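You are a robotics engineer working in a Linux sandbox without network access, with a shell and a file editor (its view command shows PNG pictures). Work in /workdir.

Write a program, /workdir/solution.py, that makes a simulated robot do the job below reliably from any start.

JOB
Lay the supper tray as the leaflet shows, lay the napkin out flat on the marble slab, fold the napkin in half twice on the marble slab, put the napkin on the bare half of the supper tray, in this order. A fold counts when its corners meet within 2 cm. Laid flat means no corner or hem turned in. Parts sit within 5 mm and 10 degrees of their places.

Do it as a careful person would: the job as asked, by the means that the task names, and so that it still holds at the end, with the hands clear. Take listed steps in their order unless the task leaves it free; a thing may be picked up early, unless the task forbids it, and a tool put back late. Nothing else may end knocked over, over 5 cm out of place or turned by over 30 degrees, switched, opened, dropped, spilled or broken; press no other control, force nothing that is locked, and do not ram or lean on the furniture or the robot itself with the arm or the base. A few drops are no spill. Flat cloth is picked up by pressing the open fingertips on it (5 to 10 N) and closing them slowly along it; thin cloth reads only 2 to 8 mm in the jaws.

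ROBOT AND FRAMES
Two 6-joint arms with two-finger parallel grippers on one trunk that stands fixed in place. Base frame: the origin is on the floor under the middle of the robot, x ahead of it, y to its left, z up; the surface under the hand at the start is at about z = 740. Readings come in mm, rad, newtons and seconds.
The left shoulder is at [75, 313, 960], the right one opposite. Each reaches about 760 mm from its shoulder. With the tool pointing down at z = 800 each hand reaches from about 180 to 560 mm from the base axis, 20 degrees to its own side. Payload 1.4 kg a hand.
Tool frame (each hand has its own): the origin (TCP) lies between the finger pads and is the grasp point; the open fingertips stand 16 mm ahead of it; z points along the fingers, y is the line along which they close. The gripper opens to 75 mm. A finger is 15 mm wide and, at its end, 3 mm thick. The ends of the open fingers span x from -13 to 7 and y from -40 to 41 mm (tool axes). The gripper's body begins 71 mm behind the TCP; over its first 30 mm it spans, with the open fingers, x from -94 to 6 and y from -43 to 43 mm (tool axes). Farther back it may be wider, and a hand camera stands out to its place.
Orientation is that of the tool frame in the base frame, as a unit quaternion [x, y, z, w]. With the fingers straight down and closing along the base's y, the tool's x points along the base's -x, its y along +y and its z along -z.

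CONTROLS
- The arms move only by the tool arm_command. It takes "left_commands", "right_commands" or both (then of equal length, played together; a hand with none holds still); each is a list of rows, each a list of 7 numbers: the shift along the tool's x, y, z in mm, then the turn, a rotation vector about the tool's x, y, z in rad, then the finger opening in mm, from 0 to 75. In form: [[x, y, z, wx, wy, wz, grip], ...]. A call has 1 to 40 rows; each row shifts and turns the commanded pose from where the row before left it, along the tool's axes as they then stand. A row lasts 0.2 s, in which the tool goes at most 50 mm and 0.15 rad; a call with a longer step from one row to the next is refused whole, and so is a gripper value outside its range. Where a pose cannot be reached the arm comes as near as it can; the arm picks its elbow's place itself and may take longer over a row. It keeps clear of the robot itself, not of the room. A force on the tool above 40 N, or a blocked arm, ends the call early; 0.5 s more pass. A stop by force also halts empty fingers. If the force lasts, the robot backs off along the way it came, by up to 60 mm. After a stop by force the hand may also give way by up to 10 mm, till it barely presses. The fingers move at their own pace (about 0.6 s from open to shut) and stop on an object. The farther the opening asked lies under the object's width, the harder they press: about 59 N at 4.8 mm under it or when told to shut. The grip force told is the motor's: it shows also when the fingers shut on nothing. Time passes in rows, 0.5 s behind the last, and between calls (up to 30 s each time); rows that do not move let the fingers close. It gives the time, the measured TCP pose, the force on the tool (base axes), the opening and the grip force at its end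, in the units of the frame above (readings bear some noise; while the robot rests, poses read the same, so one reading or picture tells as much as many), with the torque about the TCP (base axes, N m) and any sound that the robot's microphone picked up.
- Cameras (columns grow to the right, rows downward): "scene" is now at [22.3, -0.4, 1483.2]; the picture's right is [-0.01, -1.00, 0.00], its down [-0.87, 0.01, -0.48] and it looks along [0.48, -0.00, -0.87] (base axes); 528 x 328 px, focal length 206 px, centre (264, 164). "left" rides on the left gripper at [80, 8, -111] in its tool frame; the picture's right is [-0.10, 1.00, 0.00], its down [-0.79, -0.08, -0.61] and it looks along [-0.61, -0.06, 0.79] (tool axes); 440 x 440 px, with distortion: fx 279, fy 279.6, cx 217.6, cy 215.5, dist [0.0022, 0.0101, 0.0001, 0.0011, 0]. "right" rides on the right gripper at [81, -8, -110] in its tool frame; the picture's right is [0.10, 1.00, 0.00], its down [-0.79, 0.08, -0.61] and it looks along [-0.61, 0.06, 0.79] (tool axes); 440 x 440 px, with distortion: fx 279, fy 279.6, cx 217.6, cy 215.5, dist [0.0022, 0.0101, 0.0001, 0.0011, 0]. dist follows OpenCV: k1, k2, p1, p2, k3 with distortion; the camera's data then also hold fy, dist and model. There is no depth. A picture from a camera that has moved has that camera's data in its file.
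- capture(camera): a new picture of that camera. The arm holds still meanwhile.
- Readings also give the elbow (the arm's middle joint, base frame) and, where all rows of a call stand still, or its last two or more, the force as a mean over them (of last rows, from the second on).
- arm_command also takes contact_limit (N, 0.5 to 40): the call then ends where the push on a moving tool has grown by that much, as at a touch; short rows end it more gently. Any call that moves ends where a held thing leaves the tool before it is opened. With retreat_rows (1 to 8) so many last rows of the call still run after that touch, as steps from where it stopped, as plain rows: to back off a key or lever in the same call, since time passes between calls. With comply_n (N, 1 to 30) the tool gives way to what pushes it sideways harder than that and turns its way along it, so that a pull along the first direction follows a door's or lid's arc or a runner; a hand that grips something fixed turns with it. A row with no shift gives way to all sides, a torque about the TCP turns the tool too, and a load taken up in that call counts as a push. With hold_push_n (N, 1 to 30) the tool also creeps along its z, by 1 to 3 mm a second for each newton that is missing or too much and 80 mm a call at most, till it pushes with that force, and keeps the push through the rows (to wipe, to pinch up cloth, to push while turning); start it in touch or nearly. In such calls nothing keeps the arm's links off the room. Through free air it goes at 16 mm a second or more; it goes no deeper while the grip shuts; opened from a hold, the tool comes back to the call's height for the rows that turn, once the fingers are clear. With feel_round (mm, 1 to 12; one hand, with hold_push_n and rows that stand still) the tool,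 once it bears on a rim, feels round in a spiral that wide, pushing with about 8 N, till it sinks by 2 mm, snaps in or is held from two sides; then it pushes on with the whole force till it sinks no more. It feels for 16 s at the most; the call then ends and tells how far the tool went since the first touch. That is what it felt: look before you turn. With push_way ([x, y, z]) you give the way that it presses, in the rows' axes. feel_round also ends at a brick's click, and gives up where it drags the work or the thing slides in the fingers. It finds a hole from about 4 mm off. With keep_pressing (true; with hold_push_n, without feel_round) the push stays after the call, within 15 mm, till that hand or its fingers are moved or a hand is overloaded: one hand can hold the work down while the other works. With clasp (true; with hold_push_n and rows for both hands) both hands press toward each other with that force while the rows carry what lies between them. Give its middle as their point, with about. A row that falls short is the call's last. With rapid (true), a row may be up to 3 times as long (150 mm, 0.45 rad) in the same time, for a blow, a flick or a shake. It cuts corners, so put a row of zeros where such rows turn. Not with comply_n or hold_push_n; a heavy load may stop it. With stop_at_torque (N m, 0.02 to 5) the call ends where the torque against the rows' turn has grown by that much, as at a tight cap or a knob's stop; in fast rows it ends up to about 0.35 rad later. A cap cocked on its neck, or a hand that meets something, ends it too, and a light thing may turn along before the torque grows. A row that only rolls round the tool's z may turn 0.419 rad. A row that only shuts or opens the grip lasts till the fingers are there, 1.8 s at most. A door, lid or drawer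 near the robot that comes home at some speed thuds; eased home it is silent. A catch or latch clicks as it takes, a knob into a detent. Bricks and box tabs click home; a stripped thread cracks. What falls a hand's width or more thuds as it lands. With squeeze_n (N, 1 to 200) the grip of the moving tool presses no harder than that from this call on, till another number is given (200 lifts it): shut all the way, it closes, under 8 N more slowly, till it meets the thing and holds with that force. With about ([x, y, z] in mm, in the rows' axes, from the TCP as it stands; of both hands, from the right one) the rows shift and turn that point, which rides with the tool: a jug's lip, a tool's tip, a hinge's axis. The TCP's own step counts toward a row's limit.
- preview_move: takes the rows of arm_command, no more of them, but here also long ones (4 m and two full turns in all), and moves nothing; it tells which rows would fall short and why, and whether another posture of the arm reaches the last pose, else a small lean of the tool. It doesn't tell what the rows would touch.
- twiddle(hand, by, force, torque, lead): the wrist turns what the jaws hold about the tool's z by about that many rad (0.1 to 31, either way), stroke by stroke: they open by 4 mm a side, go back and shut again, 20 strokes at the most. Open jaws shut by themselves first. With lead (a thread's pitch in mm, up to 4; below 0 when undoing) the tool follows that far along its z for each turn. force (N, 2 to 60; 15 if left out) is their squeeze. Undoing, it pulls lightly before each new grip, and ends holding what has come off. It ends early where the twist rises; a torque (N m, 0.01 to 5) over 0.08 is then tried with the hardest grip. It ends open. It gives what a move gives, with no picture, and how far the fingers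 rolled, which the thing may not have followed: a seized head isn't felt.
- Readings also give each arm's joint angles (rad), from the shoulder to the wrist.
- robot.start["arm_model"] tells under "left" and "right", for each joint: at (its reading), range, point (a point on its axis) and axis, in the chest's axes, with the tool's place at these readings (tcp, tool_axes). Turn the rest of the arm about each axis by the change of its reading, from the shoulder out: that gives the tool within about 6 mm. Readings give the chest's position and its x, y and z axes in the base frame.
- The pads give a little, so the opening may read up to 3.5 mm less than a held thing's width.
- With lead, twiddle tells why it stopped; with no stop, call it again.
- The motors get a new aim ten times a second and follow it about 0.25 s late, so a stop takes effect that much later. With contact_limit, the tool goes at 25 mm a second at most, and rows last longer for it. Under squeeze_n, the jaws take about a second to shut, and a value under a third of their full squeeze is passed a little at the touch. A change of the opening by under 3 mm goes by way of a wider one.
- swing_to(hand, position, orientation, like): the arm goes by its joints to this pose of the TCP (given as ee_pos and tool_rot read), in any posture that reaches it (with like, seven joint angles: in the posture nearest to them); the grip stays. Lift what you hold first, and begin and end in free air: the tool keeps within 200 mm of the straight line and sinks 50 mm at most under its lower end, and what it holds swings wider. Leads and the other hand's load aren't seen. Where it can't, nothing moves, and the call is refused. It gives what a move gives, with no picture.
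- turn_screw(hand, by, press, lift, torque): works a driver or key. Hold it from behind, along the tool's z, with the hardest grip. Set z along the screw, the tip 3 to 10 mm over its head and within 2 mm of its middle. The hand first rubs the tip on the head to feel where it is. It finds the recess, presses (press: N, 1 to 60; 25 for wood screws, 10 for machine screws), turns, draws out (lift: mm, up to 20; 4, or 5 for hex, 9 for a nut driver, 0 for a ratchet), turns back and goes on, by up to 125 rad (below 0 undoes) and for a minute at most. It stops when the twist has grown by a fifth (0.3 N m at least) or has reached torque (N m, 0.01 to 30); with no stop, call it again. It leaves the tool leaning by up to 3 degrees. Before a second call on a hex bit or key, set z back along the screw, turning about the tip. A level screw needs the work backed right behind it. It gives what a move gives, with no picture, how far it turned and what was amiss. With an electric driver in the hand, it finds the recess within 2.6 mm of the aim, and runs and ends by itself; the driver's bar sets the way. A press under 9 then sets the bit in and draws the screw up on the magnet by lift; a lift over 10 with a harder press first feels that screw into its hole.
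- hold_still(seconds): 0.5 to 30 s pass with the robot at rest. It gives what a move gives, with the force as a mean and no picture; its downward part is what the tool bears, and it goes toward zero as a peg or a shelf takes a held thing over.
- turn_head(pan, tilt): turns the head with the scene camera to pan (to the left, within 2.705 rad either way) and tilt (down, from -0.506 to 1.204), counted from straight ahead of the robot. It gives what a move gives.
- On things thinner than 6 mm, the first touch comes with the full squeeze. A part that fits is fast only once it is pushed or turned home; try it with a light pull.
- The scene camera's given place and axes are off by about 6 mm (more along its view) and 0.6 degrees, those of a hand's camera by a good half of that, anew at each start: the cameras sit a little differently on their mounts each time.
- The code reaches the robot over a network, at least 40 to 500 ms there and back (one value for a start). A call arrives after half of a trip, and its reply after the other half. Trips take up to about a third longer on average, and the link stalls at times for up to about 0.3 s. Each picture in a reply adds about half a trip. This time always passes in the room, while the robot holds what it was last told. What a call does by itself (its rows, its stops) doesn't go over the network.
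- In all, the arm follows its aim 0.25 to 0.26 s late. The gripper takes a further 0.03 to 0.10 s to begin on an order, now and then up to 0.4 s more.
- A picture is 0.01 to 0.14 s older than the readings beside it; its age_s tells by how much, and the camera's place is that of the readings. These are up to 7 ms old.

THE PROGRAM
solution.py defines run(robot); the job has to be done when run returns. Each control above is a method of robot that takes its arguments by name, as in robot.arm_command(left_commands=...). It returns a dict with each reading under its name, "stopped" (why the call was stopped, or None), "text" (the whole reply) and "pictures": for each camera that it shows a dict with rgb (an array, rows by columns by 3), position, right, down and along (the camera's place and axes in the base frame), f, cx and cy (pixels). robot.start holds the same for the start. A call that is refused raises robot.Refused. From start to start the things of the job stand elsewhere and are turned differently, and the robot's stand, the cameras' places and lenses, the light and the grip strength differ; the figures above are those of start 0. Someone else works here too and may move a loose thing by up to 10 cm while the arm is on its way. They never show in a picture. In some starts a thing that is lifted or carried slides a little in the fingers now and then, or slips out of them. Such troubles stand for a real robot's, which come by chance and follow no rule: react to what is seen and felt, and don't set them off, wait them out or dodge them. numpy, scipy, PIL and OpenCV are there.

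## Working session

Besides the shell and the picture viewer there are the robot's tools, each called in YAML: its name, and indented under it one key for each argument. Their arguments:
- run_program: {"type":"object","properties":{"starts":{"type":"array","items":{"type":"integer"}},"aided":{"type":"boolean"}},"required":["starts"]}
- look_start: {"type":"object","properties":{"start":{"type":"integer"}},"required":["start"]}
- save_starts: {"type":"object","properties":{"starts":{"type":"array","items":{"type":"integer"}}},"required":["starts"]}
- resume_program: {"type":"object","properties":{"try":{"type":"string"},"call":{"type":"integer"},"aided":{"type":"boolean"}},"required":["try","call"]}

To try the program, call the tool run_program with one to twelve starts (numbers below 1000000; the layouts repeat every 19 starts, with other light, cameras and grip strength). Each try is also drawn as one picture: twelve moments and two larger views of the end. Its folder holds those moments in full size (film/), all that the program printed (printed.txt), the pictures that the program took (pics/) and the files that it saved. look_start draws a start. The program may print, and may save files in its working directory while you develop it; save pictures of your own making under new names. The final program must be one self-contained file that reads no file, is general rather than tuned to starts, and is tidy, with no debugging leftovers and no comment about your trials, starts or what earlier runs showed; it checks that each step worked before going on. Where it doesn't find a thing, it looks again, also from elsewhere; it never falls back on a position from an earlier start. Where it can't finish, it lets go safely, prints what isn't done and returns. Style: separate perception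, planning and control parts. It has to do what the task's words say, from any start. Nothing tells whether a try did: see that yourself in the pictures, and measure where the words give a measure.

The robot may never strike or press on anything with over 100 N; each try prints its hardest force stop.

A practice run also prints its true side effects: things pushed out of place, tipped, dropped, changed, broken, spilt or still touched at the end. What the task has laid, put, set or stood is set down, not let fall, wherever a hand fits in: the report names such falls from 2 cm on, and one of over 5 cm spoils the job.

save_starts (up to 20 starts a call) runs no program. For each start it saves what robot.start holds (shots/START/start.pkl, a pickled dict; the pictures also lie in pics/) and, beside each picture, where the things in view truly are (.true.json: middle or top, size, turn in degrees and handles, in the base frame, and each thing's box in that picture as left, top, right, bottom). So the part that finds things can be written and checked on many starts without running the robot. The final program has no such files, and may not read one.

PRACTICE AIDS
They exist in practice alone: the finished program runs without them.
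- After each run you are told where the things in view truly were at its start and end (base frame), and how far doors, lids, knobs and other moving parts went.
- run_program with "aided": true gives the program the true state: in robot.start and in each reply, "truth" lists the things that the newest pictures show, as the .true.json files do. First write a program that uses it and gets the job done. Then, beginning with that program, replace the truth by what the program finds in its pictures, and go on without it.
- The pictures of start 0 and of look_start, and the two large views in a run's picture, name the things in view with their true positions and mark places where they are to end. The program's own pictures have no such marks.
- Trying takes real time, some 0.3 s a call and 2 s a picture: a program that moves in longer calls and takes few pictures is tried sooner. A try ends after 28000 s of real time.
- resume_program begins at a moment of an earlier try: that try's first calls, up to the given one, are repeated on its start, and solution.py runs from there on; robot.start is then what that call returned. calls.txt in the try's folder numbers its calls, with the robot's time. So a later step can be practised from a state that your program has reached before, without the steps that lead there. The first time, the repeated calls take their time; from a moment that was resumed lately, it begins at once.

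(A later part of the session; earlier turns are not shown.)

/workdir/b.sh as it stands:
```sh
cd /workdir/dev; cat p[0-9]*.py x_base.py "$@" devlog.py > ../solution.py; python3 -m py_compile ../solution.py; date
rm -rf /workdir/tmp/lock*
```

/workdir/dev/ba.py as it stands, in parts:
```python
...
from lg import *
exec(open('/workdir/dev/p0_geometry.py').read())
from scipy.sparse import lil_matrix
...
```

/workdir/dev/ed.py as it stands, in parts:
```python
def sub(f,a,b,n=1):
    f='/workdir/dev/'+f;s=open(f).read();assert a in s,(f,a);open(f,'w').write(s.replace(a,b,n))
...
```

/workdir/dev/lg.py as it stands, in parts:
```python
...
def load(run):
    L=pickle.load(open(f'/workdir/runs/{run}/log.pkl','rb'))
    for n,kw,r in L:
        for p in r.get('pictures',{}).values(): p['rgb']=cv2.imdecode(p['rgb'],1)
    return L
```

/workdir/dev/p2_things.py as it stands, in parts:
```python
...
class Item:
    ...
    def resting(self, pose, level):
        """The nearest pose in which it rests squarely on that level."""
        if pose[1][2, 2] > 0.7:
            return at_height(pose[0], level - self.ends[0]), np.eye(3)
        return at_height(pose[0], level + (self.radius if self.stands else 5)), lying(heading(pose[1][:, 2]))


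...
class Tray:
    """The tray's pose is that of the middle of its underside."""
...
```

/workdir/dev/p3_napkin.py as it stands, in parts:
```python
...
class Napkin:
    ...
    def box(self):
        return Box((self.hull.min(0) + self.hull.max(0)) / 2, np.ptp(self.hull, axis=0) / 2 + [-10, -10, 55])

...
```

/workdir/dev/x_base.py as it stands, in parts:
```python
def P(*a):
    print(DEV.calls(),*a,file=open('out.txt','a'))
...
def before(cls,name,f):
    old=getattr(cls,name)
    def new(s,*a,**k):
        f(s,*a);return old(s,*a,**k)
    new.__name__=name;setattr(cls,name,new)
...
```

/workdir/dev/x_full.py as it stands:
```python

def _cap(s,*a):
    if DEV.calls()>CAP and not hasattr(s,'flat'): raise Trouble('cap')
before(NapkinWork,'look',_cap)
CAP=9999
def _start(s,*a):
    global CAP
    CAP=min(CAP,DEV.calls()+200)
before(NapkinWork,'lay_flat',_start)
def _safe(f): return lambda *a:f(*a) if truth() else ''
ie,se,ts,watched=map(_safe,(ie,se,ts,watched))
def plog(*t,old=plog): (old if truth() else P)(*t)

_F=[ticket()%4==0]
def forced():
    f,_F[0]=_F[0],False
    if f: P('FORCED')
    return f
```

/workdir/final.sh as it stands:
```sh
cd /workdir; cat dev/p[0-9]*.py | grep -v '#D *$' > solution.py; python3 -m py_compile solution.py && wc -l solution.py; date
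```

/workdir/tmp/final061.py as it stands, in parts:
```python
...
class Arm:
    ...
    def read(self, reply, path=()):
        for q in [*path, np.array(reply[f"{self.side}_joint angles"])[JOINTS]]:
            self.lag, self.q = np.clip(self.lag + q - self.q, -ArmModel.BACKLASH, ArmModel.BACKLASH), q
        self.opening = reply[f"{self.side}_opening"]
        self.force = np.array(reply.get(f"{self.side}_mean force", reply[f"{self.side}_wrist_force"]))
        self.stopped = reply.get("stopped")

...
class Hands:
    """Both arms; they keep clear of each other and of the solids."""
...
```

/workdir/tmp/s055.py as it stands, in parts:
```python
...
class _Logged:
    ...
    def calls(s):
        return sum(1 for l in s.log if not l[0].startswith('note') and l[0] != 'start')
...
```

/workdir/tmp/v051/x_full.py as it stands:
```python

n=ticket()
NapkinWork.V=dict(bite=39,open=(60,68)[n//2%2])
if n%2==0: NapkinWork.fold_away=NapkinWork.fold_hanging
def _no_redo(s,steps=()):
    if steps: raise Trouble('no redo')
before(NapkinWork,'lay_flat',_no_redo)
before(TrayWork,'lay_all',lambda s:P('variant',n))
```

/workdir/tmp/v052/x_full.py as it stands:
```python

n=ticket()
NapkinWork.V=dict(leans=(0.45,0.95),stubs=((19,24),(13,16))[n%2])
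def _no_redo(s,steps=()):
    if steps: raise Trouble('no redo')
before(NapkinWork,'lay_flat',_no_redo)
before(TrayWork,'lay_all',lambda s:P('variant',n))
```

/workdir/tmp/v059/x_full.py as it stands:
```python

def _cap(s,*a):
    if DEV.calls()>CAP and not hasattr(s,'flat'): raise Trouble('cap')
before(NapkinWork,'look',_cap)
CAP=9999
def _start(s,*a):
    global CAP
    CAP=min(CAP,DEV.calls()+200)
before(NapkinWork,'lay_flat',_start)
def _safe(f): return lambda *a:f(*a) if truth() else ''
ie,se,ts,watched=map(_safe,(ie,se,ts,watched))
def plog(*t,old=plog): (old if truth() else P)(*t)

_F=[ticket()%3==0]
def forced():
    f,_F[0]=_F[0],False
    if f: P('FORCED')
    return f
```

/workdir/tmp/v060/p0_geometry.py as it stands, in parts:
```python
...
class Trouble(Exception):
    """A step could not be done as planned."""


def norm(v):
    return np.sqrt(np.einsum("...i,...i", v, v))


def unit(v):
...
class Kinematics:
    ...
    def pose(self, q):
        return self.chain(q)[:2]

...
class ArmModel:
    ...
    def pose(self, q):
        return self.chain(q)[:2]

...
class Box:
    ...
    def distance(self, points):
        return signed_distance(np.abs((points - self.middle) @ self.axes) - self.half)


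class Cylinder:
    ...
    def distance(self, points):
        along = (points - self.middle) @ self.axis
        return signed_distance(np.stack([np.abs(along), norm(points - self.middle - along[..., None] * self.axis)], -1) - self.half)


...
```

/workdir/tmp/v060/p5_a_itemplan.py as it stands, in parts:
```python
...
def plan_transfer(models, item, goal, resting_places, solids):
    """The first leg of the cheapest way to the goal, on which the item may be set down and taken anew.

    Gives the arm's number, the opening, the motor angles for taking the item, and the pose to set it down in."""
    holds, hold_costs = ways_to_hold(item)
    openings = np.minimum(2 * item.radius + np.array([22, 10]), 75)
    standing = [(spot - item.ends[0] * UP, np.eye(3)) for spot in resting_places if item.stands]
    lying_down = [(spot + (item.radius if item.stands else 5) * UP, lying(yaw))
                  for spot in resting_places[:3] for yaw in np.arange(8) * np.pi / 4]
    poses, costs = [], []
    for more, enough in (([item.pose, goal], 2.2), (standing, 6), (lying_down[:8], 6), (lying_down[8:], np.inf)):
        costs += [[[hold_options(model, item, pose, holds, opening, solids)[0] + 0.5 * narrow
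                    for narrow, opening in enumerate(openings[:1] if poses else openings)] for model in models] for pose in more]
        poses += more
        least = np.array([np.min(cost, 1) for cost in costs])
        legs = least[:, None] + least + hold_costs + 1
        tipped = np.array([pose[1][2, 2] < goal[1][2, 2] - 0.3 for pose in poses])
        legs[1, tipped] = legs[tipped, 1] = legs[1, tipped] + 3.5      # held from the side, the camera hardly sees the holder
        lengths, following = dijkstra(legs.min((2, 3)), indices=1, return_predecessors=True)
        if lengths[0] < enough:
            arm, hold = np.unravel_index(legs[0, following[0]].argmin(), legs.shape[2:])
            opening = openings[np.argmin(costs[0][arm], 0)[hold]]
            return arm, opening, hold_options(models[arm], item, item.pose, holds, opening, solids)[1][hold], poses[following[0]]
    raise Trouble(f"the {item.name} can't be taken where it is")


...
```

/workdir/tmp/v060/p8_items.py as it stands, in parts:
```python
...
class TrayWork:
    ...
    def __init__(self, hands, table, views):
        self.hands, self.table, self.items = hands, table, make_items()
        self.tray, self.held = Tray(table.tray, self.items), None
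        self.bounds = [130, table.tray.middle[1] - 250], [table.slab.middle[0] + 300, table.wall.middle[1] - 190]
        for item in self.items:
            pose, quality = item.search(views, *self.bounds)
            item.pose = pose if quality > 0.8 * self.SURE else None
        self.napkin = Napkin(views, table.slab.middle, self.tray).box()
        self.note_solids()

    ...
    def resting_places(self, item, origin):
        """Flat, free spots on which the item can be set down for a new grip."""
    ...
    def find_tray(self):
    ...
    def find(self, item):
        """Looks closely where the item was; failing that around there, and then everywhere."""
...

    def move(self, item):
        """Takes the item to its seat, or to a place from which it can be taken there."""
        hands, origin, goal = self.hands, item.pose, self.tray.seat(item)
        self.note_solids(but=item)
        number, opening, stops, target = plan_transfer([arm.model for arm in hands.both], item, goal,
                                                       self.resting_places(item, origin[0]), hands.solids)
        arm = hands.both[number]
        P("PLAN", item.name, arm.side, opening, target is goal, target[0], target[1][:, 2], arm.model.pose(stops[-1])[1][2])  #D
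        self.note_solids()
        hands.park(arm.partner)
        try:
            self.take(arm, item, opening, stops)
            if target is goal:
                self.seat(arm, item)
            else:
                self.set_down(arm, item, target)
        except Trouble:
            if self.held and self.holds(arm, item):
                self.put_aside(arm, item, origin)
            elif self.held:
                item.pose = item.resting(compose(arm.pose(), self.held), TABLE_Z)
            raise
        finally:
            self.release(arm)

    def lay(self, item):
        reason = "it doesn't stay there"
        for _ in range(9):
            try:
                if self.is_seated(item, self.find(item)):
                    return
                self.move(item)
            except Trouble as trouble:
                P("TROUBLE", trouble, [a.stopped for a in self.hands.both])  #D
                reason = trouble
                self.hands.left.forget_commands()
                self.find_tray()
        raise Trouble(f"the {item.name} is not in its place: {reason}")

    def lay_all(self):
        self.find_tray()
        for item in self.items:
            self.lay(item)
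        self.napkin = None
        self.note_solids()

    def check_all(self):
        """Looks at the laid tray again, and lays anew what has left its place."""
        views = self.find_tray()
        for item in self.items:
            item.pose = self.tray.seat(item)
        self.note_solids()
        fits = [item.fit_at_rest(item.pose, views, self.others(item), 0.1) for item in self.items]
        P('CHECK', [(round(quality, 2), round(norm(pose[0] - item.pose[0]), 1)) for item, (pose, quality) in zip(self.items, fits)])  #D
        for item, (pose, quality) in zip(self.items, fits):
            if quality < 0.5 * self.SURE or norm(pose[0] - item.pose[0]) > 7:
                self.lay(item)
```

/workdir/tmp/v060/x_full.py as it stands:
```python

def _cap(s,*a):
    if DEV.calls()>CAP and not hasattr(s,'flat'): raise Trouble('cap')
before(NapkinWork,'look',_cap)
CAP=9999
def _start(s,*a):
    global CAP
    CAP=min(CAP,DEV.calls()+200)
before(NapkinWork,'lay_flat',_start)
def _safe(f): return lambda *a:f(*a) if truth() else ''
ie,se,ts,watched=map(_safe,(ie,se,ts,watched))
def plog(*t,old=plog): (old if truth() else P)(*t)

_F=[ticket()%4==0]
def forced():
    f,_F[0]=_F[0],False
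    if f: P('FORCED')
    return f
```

View /workdir/tmp/a.png

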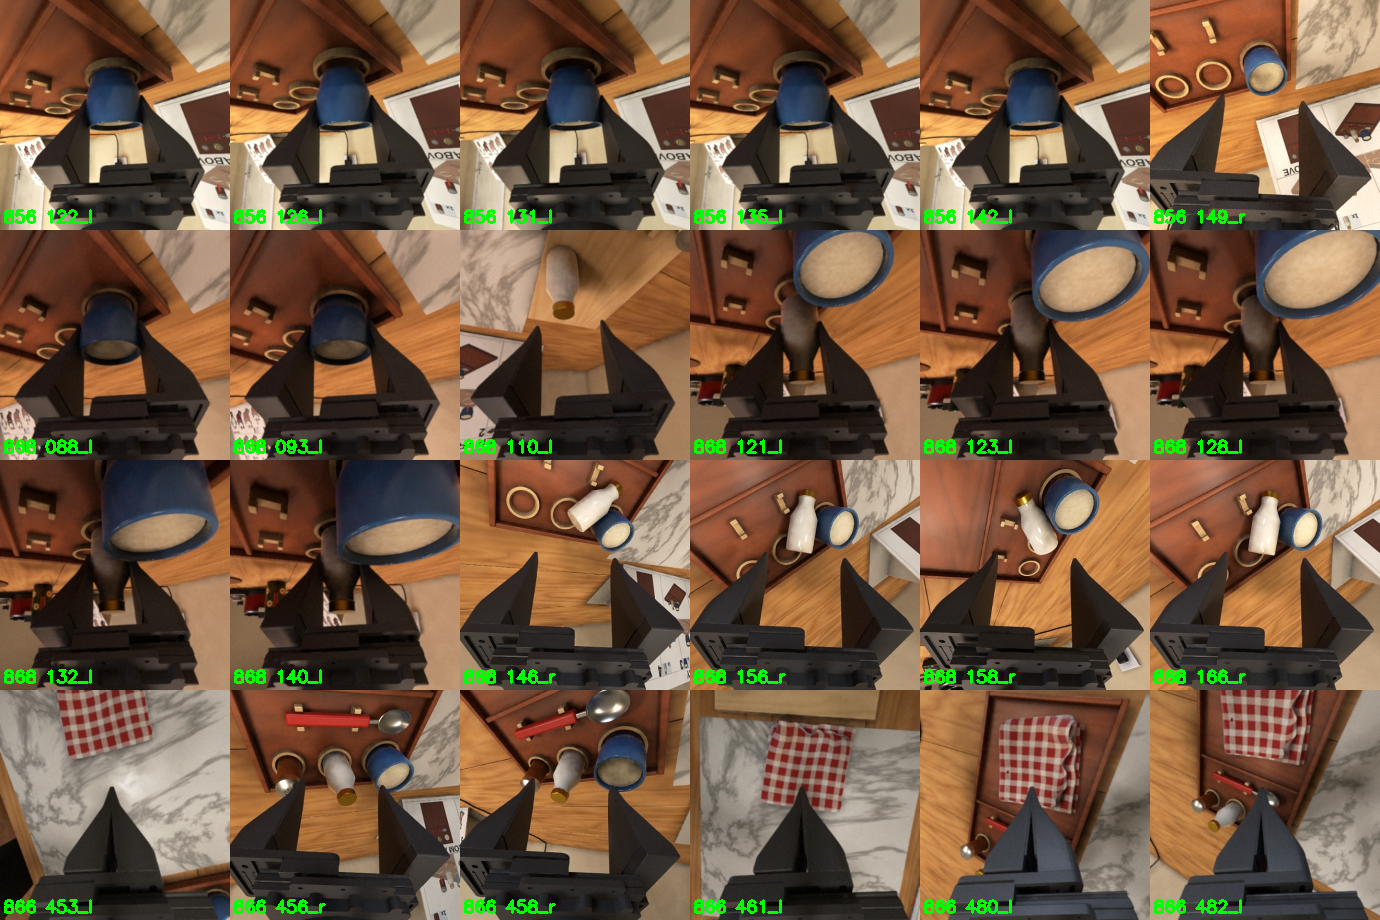

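```bash
cd /workdir/dev && cat > /tmp/e.py <<'E'
from ed import *
sub('p0_geometry.py','''done as planned."""

''','''done as planned."""


class NoGrip(Trouble):
    """No hand gets at a thing where it is."""

''')
sub('p5_a_itemplan.py','''raise Trouble(f"the {item.name} can't be taken where''','''raise NoGrip(f"the {item.name} can't be taken where''')
f='p8_items.py'
sub(f,"self.tray, self.held = Tray(table.tray, self.items), None","self.tray, self.held, self.waiting = Tray(table.tray, self.items), None, []")
sub(f,'''    def move(self, item):
        """Takes the item to its seat, or to a place from which it can be taken there."""
        hands, origin, goal = self.hands''','''    def move(self, item, aside=None):
        """Takes the item to its seat or to a pose aside, or to a place from which it can be taken there."""
        hands, origin, goal = self.hands''')
sub(f,"for arm in hands.both], item, goal,","for arm in hands.both], item, aside or goal,")
sub(f,'''    def lay(self, item):''','''    def clear_way(self, item):
        """Sets a close neighbour of the item aside, to be laid next; tells whether there was one that could be moved."""
        close = [other for other in self.items if other is not item and other.pose and norm(other.pose[0] - item.pose[0]) < 100]
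        for other in sorted(close, key=lambda other: norm(other.pose[0] - item.pose[0])):
            self.find(other)
            if other not in self.waiting:
                self.waiting.insert(0, other)
            for spot in sorted(self.resting_places(other, other.pose[0]), key=lambda spot: norm(spot - other.pose[0])):
                if norm(spot - item.pose[0]) > 120 and self.tray.box().distance(spot) > 10:
                    with suppress(NoGrip):
                        self.move(other, other.resting((spot, other.pose[1]), spot[2]))
                        return True
        return False

    def advance(self, item):
        try:
            self.move(item)
        except NoGrip:
            if not self.clear_way(item):
                raise

    def lay(self, item):''')
sub(f,'''                    return
                self.move(item)
''','''                    return
                self.advance(item)
''')
sub(f,'''    def lay_all(self):
        self.find_tray()
        for item in self.items:
            self.lay(item)
''','''    def lay_each(self, items):
        self.waiting = list(items)
        while self.waiting:
            self.lay(self.waiting.pop(0))

    def lay_all(self):
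        self.find_tray()
        self.lay_each(self.items)
''')
sub(f,'''        for item, (pose, quality) in zip(self.items, fits):
            if quality < 0.5 * self.SURE or norm(pose[0] - item.pose[0]) > 7:
                self.lay(item)
''','''        self.lay_each(item for item, (pose, quality) in zip(self.items, fits)
                      if quality < 0.5 * self.SURE or norm(pose[0] - item.pose[0]) > 7)
''')
E
PYTHONPATH=. python3 /tmp/e.py; cat > x_two.py <<'E'

def _two(s,item):
    P('LAY',item.name);print(DEV.calls(),'lay',item.name)
    if item.name=='shaker': raise Trouble('enough')
before(TrayWork,'lay',_two)
def _lim(s,*a):
    if DEV.calls()>290: raise RuntimeError('cap')
before(TrayWork,'find',_lim)
E
cd ..; sh b.sh x_full.py x_two.py; sed -n '149,162p' runs/061_start856/calls.txt | tr '\n' ';'
```

```text
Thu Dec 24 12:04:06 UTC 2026
149 251.9 s capture;150 257.1 s arm_command;151 257.2 s capture;152 259.5 s arm_command;153 259.6 s capture;154 263.3 s arm_command;155 263.4 s capture;156 266.2 s arm_command;157 266.3 s capture;158 269.5 s arm_command;159 269.6 s capture;160 272.6 s arm_command;161 272.7 s capture;162 276.4 s arm_command;
```

resume_program:
  try: "061_start868"
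  call: 139

```text
start 868: the program ran to its end; ended at 273 s after 0 calls; force stops 0; side effects: none; picture: runs/062_start868/film.png
truly, at the start (base frame, mm): pudding cup middle [396.0, 541.0, 777.0], turned 153.0 degrees; cream bottle middle [331.0, 447.0, 790.0], turned 68.0 degrees; cinnamon shaker middle [176.0, 541.0, 769.0], turned 83.0 degrees; pudding spoon middle [244.0, 503.0, 765.0], turned -87.0 degrees; napkin middle [332.0, 213.0, 758.0], its own corners [[353.0, 291.0, 741.0], [363.0, 166.0, 741.0], [297.0, 111.0, 741.0], [219.0, 259.0, 741.0]], 32% lying open; marble slab top [365.0, 230.0, 740.0], turned -90.0 degrees; bare half of the supper tray top [286.0, -100.0, 748.0], turned -90.0 degrees; supper tray middle [350.0, -100.0, 752.0], turned -90.0 degrees; serving board middle [339.0, 504.0, 750.0], turned -87.0 degrees
truly, at the end (base frame, mm): pudding cup middle [473.0, -35.0, 775.0], turned 78.0 degrees; cream bottle middle [447.0, -75.0, 770.0], turned 68.0 degrees; cinnamon shaker middle [176.0, 541.0, 769.0], turned 83.0 degrees; pudding spoon middle [244.0, 503.0, 765.0], turned -87.0 degrees; napkin middle [332.0, 213.0, 758.0], its own corners [[353.0, 291.0, 741.0], [363.0, 166.0, 741.0], [297.0, 111.0, 741.0], [219.0, 259.0, 741.0]], 32% lying open; marble slab top [365.0, 230.0, 740.0], turned -90.0 degrees; bare half of the supper tray top [286.0, -100.0, 748.0], turned -90.0 degrees; supper tray middle [350.0, -100.0, 752.0], turned -90.0 degrees; serving board middle [339.0, 504.0, 750.0], turned -87.0 degrees; daisy pitcher middle [425.0, -498.0, 800.0], turned -90.0 degrees; supper tray leaflet middle [689.0, 282.0, 873.0], turned -96.0 degrees
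truly, parts that move: left lid clip turns from 0 (shut) to 70 (open) degrees: 70 at the start, 70 to 70 on the way, 70 at the end; little cooker dial turns from 0 (shut) to 180 (open) degrees: 0 at the start, 0 to 0 on the way, 0 at the end
CRASH KeyError('left')
real time 0 cpu 1 MB 94
```

save_starts:
  starts: [868]

```text
shots/868: start.pkl, pics/000_scene.true.json, pics/000_right.true.json, pics/000_left.true.json
```

```bash
cd /workdir && cat >> dev/x_two.py <<'E'
def _init(s,robot,old=Hands.__init__):
    import pickle
    now=robot.start;robot.start=pickle.load(open('/workdir/shots/868/start.pkl','rb'));old(s,robot)
    for a in s.both: a.read(now);a.aim=a.q;a.grip=a.opening
Hands.__init__=_init
E
sh b.sh x_full.py x_two.py; sed -n '162,172p' runs/061_start856/calls.txt | tr '\n' ';'; sed -n '132,140p' runs/061_start856/calls.txt | tr '\n' ';'
```

```text
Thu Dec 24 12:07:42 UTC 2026
162 276.4 s arm_command;163 276.5 s capture;164 279.1 s arm_command;165 279.2 s capture;166 281.5 s arm_command;167 281.6 s capture;168 284.7 s arm_command;169 284.8 s capture;170 289.2 s arm_command;171 289.3 s capture;172 292.4 s arm_command;132 221.1 s capture;133 223.8 s arm_command;134 225.0 s arm_command;135 226.2 s arm_command;136 227.4 s arm_command;137 230.1 s arm_command;138 233.6 s arm_command;139 235.4 s arm_command;140 236.2 s swing_to;
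```

resume_program:
  try: "061_start868"
  call: 140

```text
start 868: the program ran to its end; ended at 628 s after 165 calls; force stops 0; side effects: none; picture: runs/064_start868/film.png
truly, at the start (base frame, mm): pudding cup middle [396.0, 541.0, 777.0], turned 153.0 degrees; cream bottle middle [331.0, 447.0, 790.0], turned 68.0 degrees; cinnamon shaker middle [176.0, 541.0, 769.0], turned 83.0 degrees; pudding spoon middle [244.0, 503.0, 765.0], turned -87.0 degrees; napkin middle [332.0, 213.0, 758.0], its own corners [[353.0, 291.0, 741.0], [363.0, 166.0, 741.0], [297.0, 111.0, 741.0], [219.0, 259.0, 741.0]], 32% lying open; marble slab top [365.0, 230.0, 740.0], turned -90.0 degrees; bare half of the supper tray top [286.0, -100.0, 748.0], turned -90.0 degrees; supper tray middle [350.0, -100.0, 752.0], turned -90.0 degrees; serving board middle [339.0, 504.0, 750.0], turned -87.0 degrees
truly, at the end (base frame, mm): pudding cup middle [473.0, -35.0, 775.0], turned 128.0 degrees; cream bottle middle [478.0, -108.0, 788.0], turned -123.0 degrees; napkin middle [332.0, 213.0, 758.0], its own corners [[353.0, 291.0, 741.0], [363.0, 166.0, 741.0], [297.0, 111.0, 741.0], [219.0, 259.0, 741.0]], 32% lying open; marble slab top [365.0, 230.0, 740.0], turned -90.0 degrees; bare half of the supper tray top [286.0, -100.0, 748.0], turned -90.0 degrees; daisy pitcher middle [425.0, -498.0, 800.0], turned -90.0 degrees; serving board middle [339.0, 504.0, 750.0], turned -87.0 degrees; coaster middle [275.0, -495.0, 743.0], turned -90.0 degrees; left lid clip middle [385.0, -610.0, 833.0], turned to 70.0 degrees (shut 0.0, open 70.0); little crock middle [385.0, -720.0, 811.0], turned -90.0 degrees; supper tray middle [350.0, -100.0, 752.0],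 turned -90.0 degrees; little slow cooker middle [357.0, -720.0, 788.0], turned -90.0 degrees
truly, parts that move: left lid clip turns from 0 (shut) to 70 (open) degrees: 70 at the start, 70 to 70 on the way, 70 at the end; little cooker dial turns from 0 (shut) to 180 (open) degrees: 0 at the start, 0 to 0 on the way, 0 at the end
42 lay cup
46 lay bottle
122 lay cup
162 lay shaker
Not done: lay the tray, lay the napkin flat, fold it twice, put it on the tray, check the tray (enough)
real time 267 cpu 39 MB 379
```

```bash
cd /workdir && sh final.sh && grep -n -E "#D|plog|DEV\b|forced|\bP\(|pickle|open\(|truth" solution.py; python3 -c "import solution; print(solution.NoGrip, solution.run)"; diff tmp/final061.py solution.py | grep -c '^[<>]'; grep -n -A8 "^class Trouble" solution.py
```

```text
2593 solution.py
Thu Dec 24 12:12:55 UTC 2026
<class 'solution.NoGrip'> <function run at 0x7fb50c5a3600>
50
24:class Trouble(Exception):
25-    """A step could not be done as planned."""
26-
27-
28-class NoGrip(Trouble):
29-    """No hand gets at a thing where it is."""
30-
31-
32-def norm(v):
```

run_program:
  starts: [855,865]

```text
start 855: the program ran to its end; ended at 954 s after 433 calls; force stops 0; side effects: none; picture: runs/065_start855/film.png
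truly, at the start (base frame, mm): pudding cup middle [442.0, 354.0, 767.0], turned -177.0 degrees; cream bottle middle [333.0, 588.0, 780.0], turned 135.0 degrees; cinnamon shaker middle [347.0, 428.0, 779.0], turned 28.0 degrees; pudding spoon middle [240.0, 473.0, 765.0], turned -90.0 degrees; napkin middle [332.0, 163.0, 758.0], its own corners [[353.0, 241.0, 741.0], [363.0, 116.0, 741.0], [297.0, 61.0, 741.0], [220.0, 209.0, 741.0]], 32% lying open; bare half of the supper tray top [286.0, -150.0, 748.0], turned -90.0 degrees; serving board middle [335.0, 470.0, 750.0], turned -90.0 degrees; supper tray middle [350.0, -150.0, 752.0], turned -90.0 degrees
truly, at the end (base frame, mm): pudding cup middle [472.0, -84.0, 775.0], turned 131.0 degrees; cream bottle middle [478.0, -159.0, 788.0], turned 30.0 degrees; cinnamon shaker middle [478.0, -222.0, 777.0], turned -128.0 degrees; pudding spoon middle [415.0, -141.0, 762.0], turned -90.0 degrees; napkin middle [293.0, -155.0, 752.0], its own corners [[361.0, -84.0, 749.0], [352.0, -82.0, 750.0], [362.0, -84.0, 749.0], [365.0, -85.0, 750.0]], 25% lying open; marble slab top [365.0, 180.0, 740.0], turned -90.0 degrees; bare half of the supper tray top [286.0, -150.0, 748.0], turned -90.0 degrees; serving board middle [335.0, 470.0, 750.0], turned -90.0 degrees; daisy pitcher middle [425.0, -548.0, 800.0], turned -90.0 degrees; coaster middle [275.0, -545.0, 743.0], turned -90.0 degrees; left lid clip middle [385.0, -660.0, 833.0], turned to 70.0 degrees (shut 0.0, open 70.0); supper tray middle [350.0, -150.0, 752.0], turned -90.0 degrees; little crock middle [385.0, -770.0, 811.0], turned -90.0 degrees; little slow cooker middle [357.0, -770.0, 788.0], turned -90.0 degrees
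truly, parts that move: left lid clip turns from 0 (shut) to 70 (open) degrees: 70 at the start, 70 to 70 on the way, 70 at the end; little cooker dial turns from 0 (shut) to 180 (open) degrees: 0 at the start, 0 to 0 on the way, 0 at the end

start 865: the program ran to its end; ended at 1049 s after 471 calls; force stops 0; side effects: none; picture: runs/065_start865/film.png
truly, at the start (base frame, mm): pudding cup middle [522.0, 490.0, 767.0], turned -138.0 degrees; cream bottle middle [343.0, 545.0, 790.0], turned 62.0 degrees; cinnamon shaker middle [371.0, 628.0, 769.0], turned -80.0 degrees; pudding spoon middle [264.0, 494.0, 765.0], turned -99.0 degrees; napkin middle [332.0, 213.0, 758.0], its own corners [[353.0, 291.0, 741.0], [363.0, 166.0, 741.0], [297.0, 111.0, 741.0], [219.0, 259.0, 741.0]], 32% lying open; marble slab top [365.0, 230.0, 740.0], turned -90.0 degrees; bare half of the supper tray top [286.0, -100.0, 748.0], turned -90.0 degrees; supper tray middle [350.0, -100.0, 752.0], turned -90.0 degrees; serving board middle [357.0, 476.0, 750.0], turned -99.0 degrees
truly, at the end (base frame, mm): pudding cup middle [472.0, -35.0, 775.0], turned 163.0 degrees; cream bottle middle [477.0, -109.0, 788.0], turned -44.0 degrees; cinnamon shaker middle [477.0, -173.0, 777.0], turned 108.0 degrees; pudding spoon middle [415.0, -91.0, 762.0], turned -91.0 degrees; napkin middle [289.0, -94.0, 751.0], its own corners [[340.0, -13.0, 749.0], [334.0, -7.0, 749.0], [349.0, -11.0, 749.0], [342.0, -17.0, 753.0]], 26% lying open; marble slab top [365.0, 230.0, 740.0], turned -90.0 degrees; bare half of the supper tray top [286.0, -100.0, 748.0], turned -90.0 degrees; daisy pitcher middle [425.0, -498.0, 800.0], turned -90.0 degrees; serving board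 middle [357.0, 476.0, 750.0], turned -99.0 degrees; coaster middle [275.0, -495.0, 743.0], turned -90.0 degrees; left lid clip middle [385.0, -610.0, 833.0], turned to 70.0 degrees (shut 0.0, open 70.0); little crock middle [385.0, -720.0, 811.0], turned -90.0 degrees; little slow cooker middle [357.0, -720.0, 788.0], turned -90.0 degrees; supper tray middle [350.0, -100.0, 752.0], turned -90.0 degrees
truly, parts that move: left lid clip turns from 0 (shut) to 70 (open) degrees: 70 at the start, 70 to 70 on the way, 70 at the end; little cooker dial turns from 0 (shut) to 180 (open) degrees: 0 at the start, 0 to 0 on the way, 0 at the end
```

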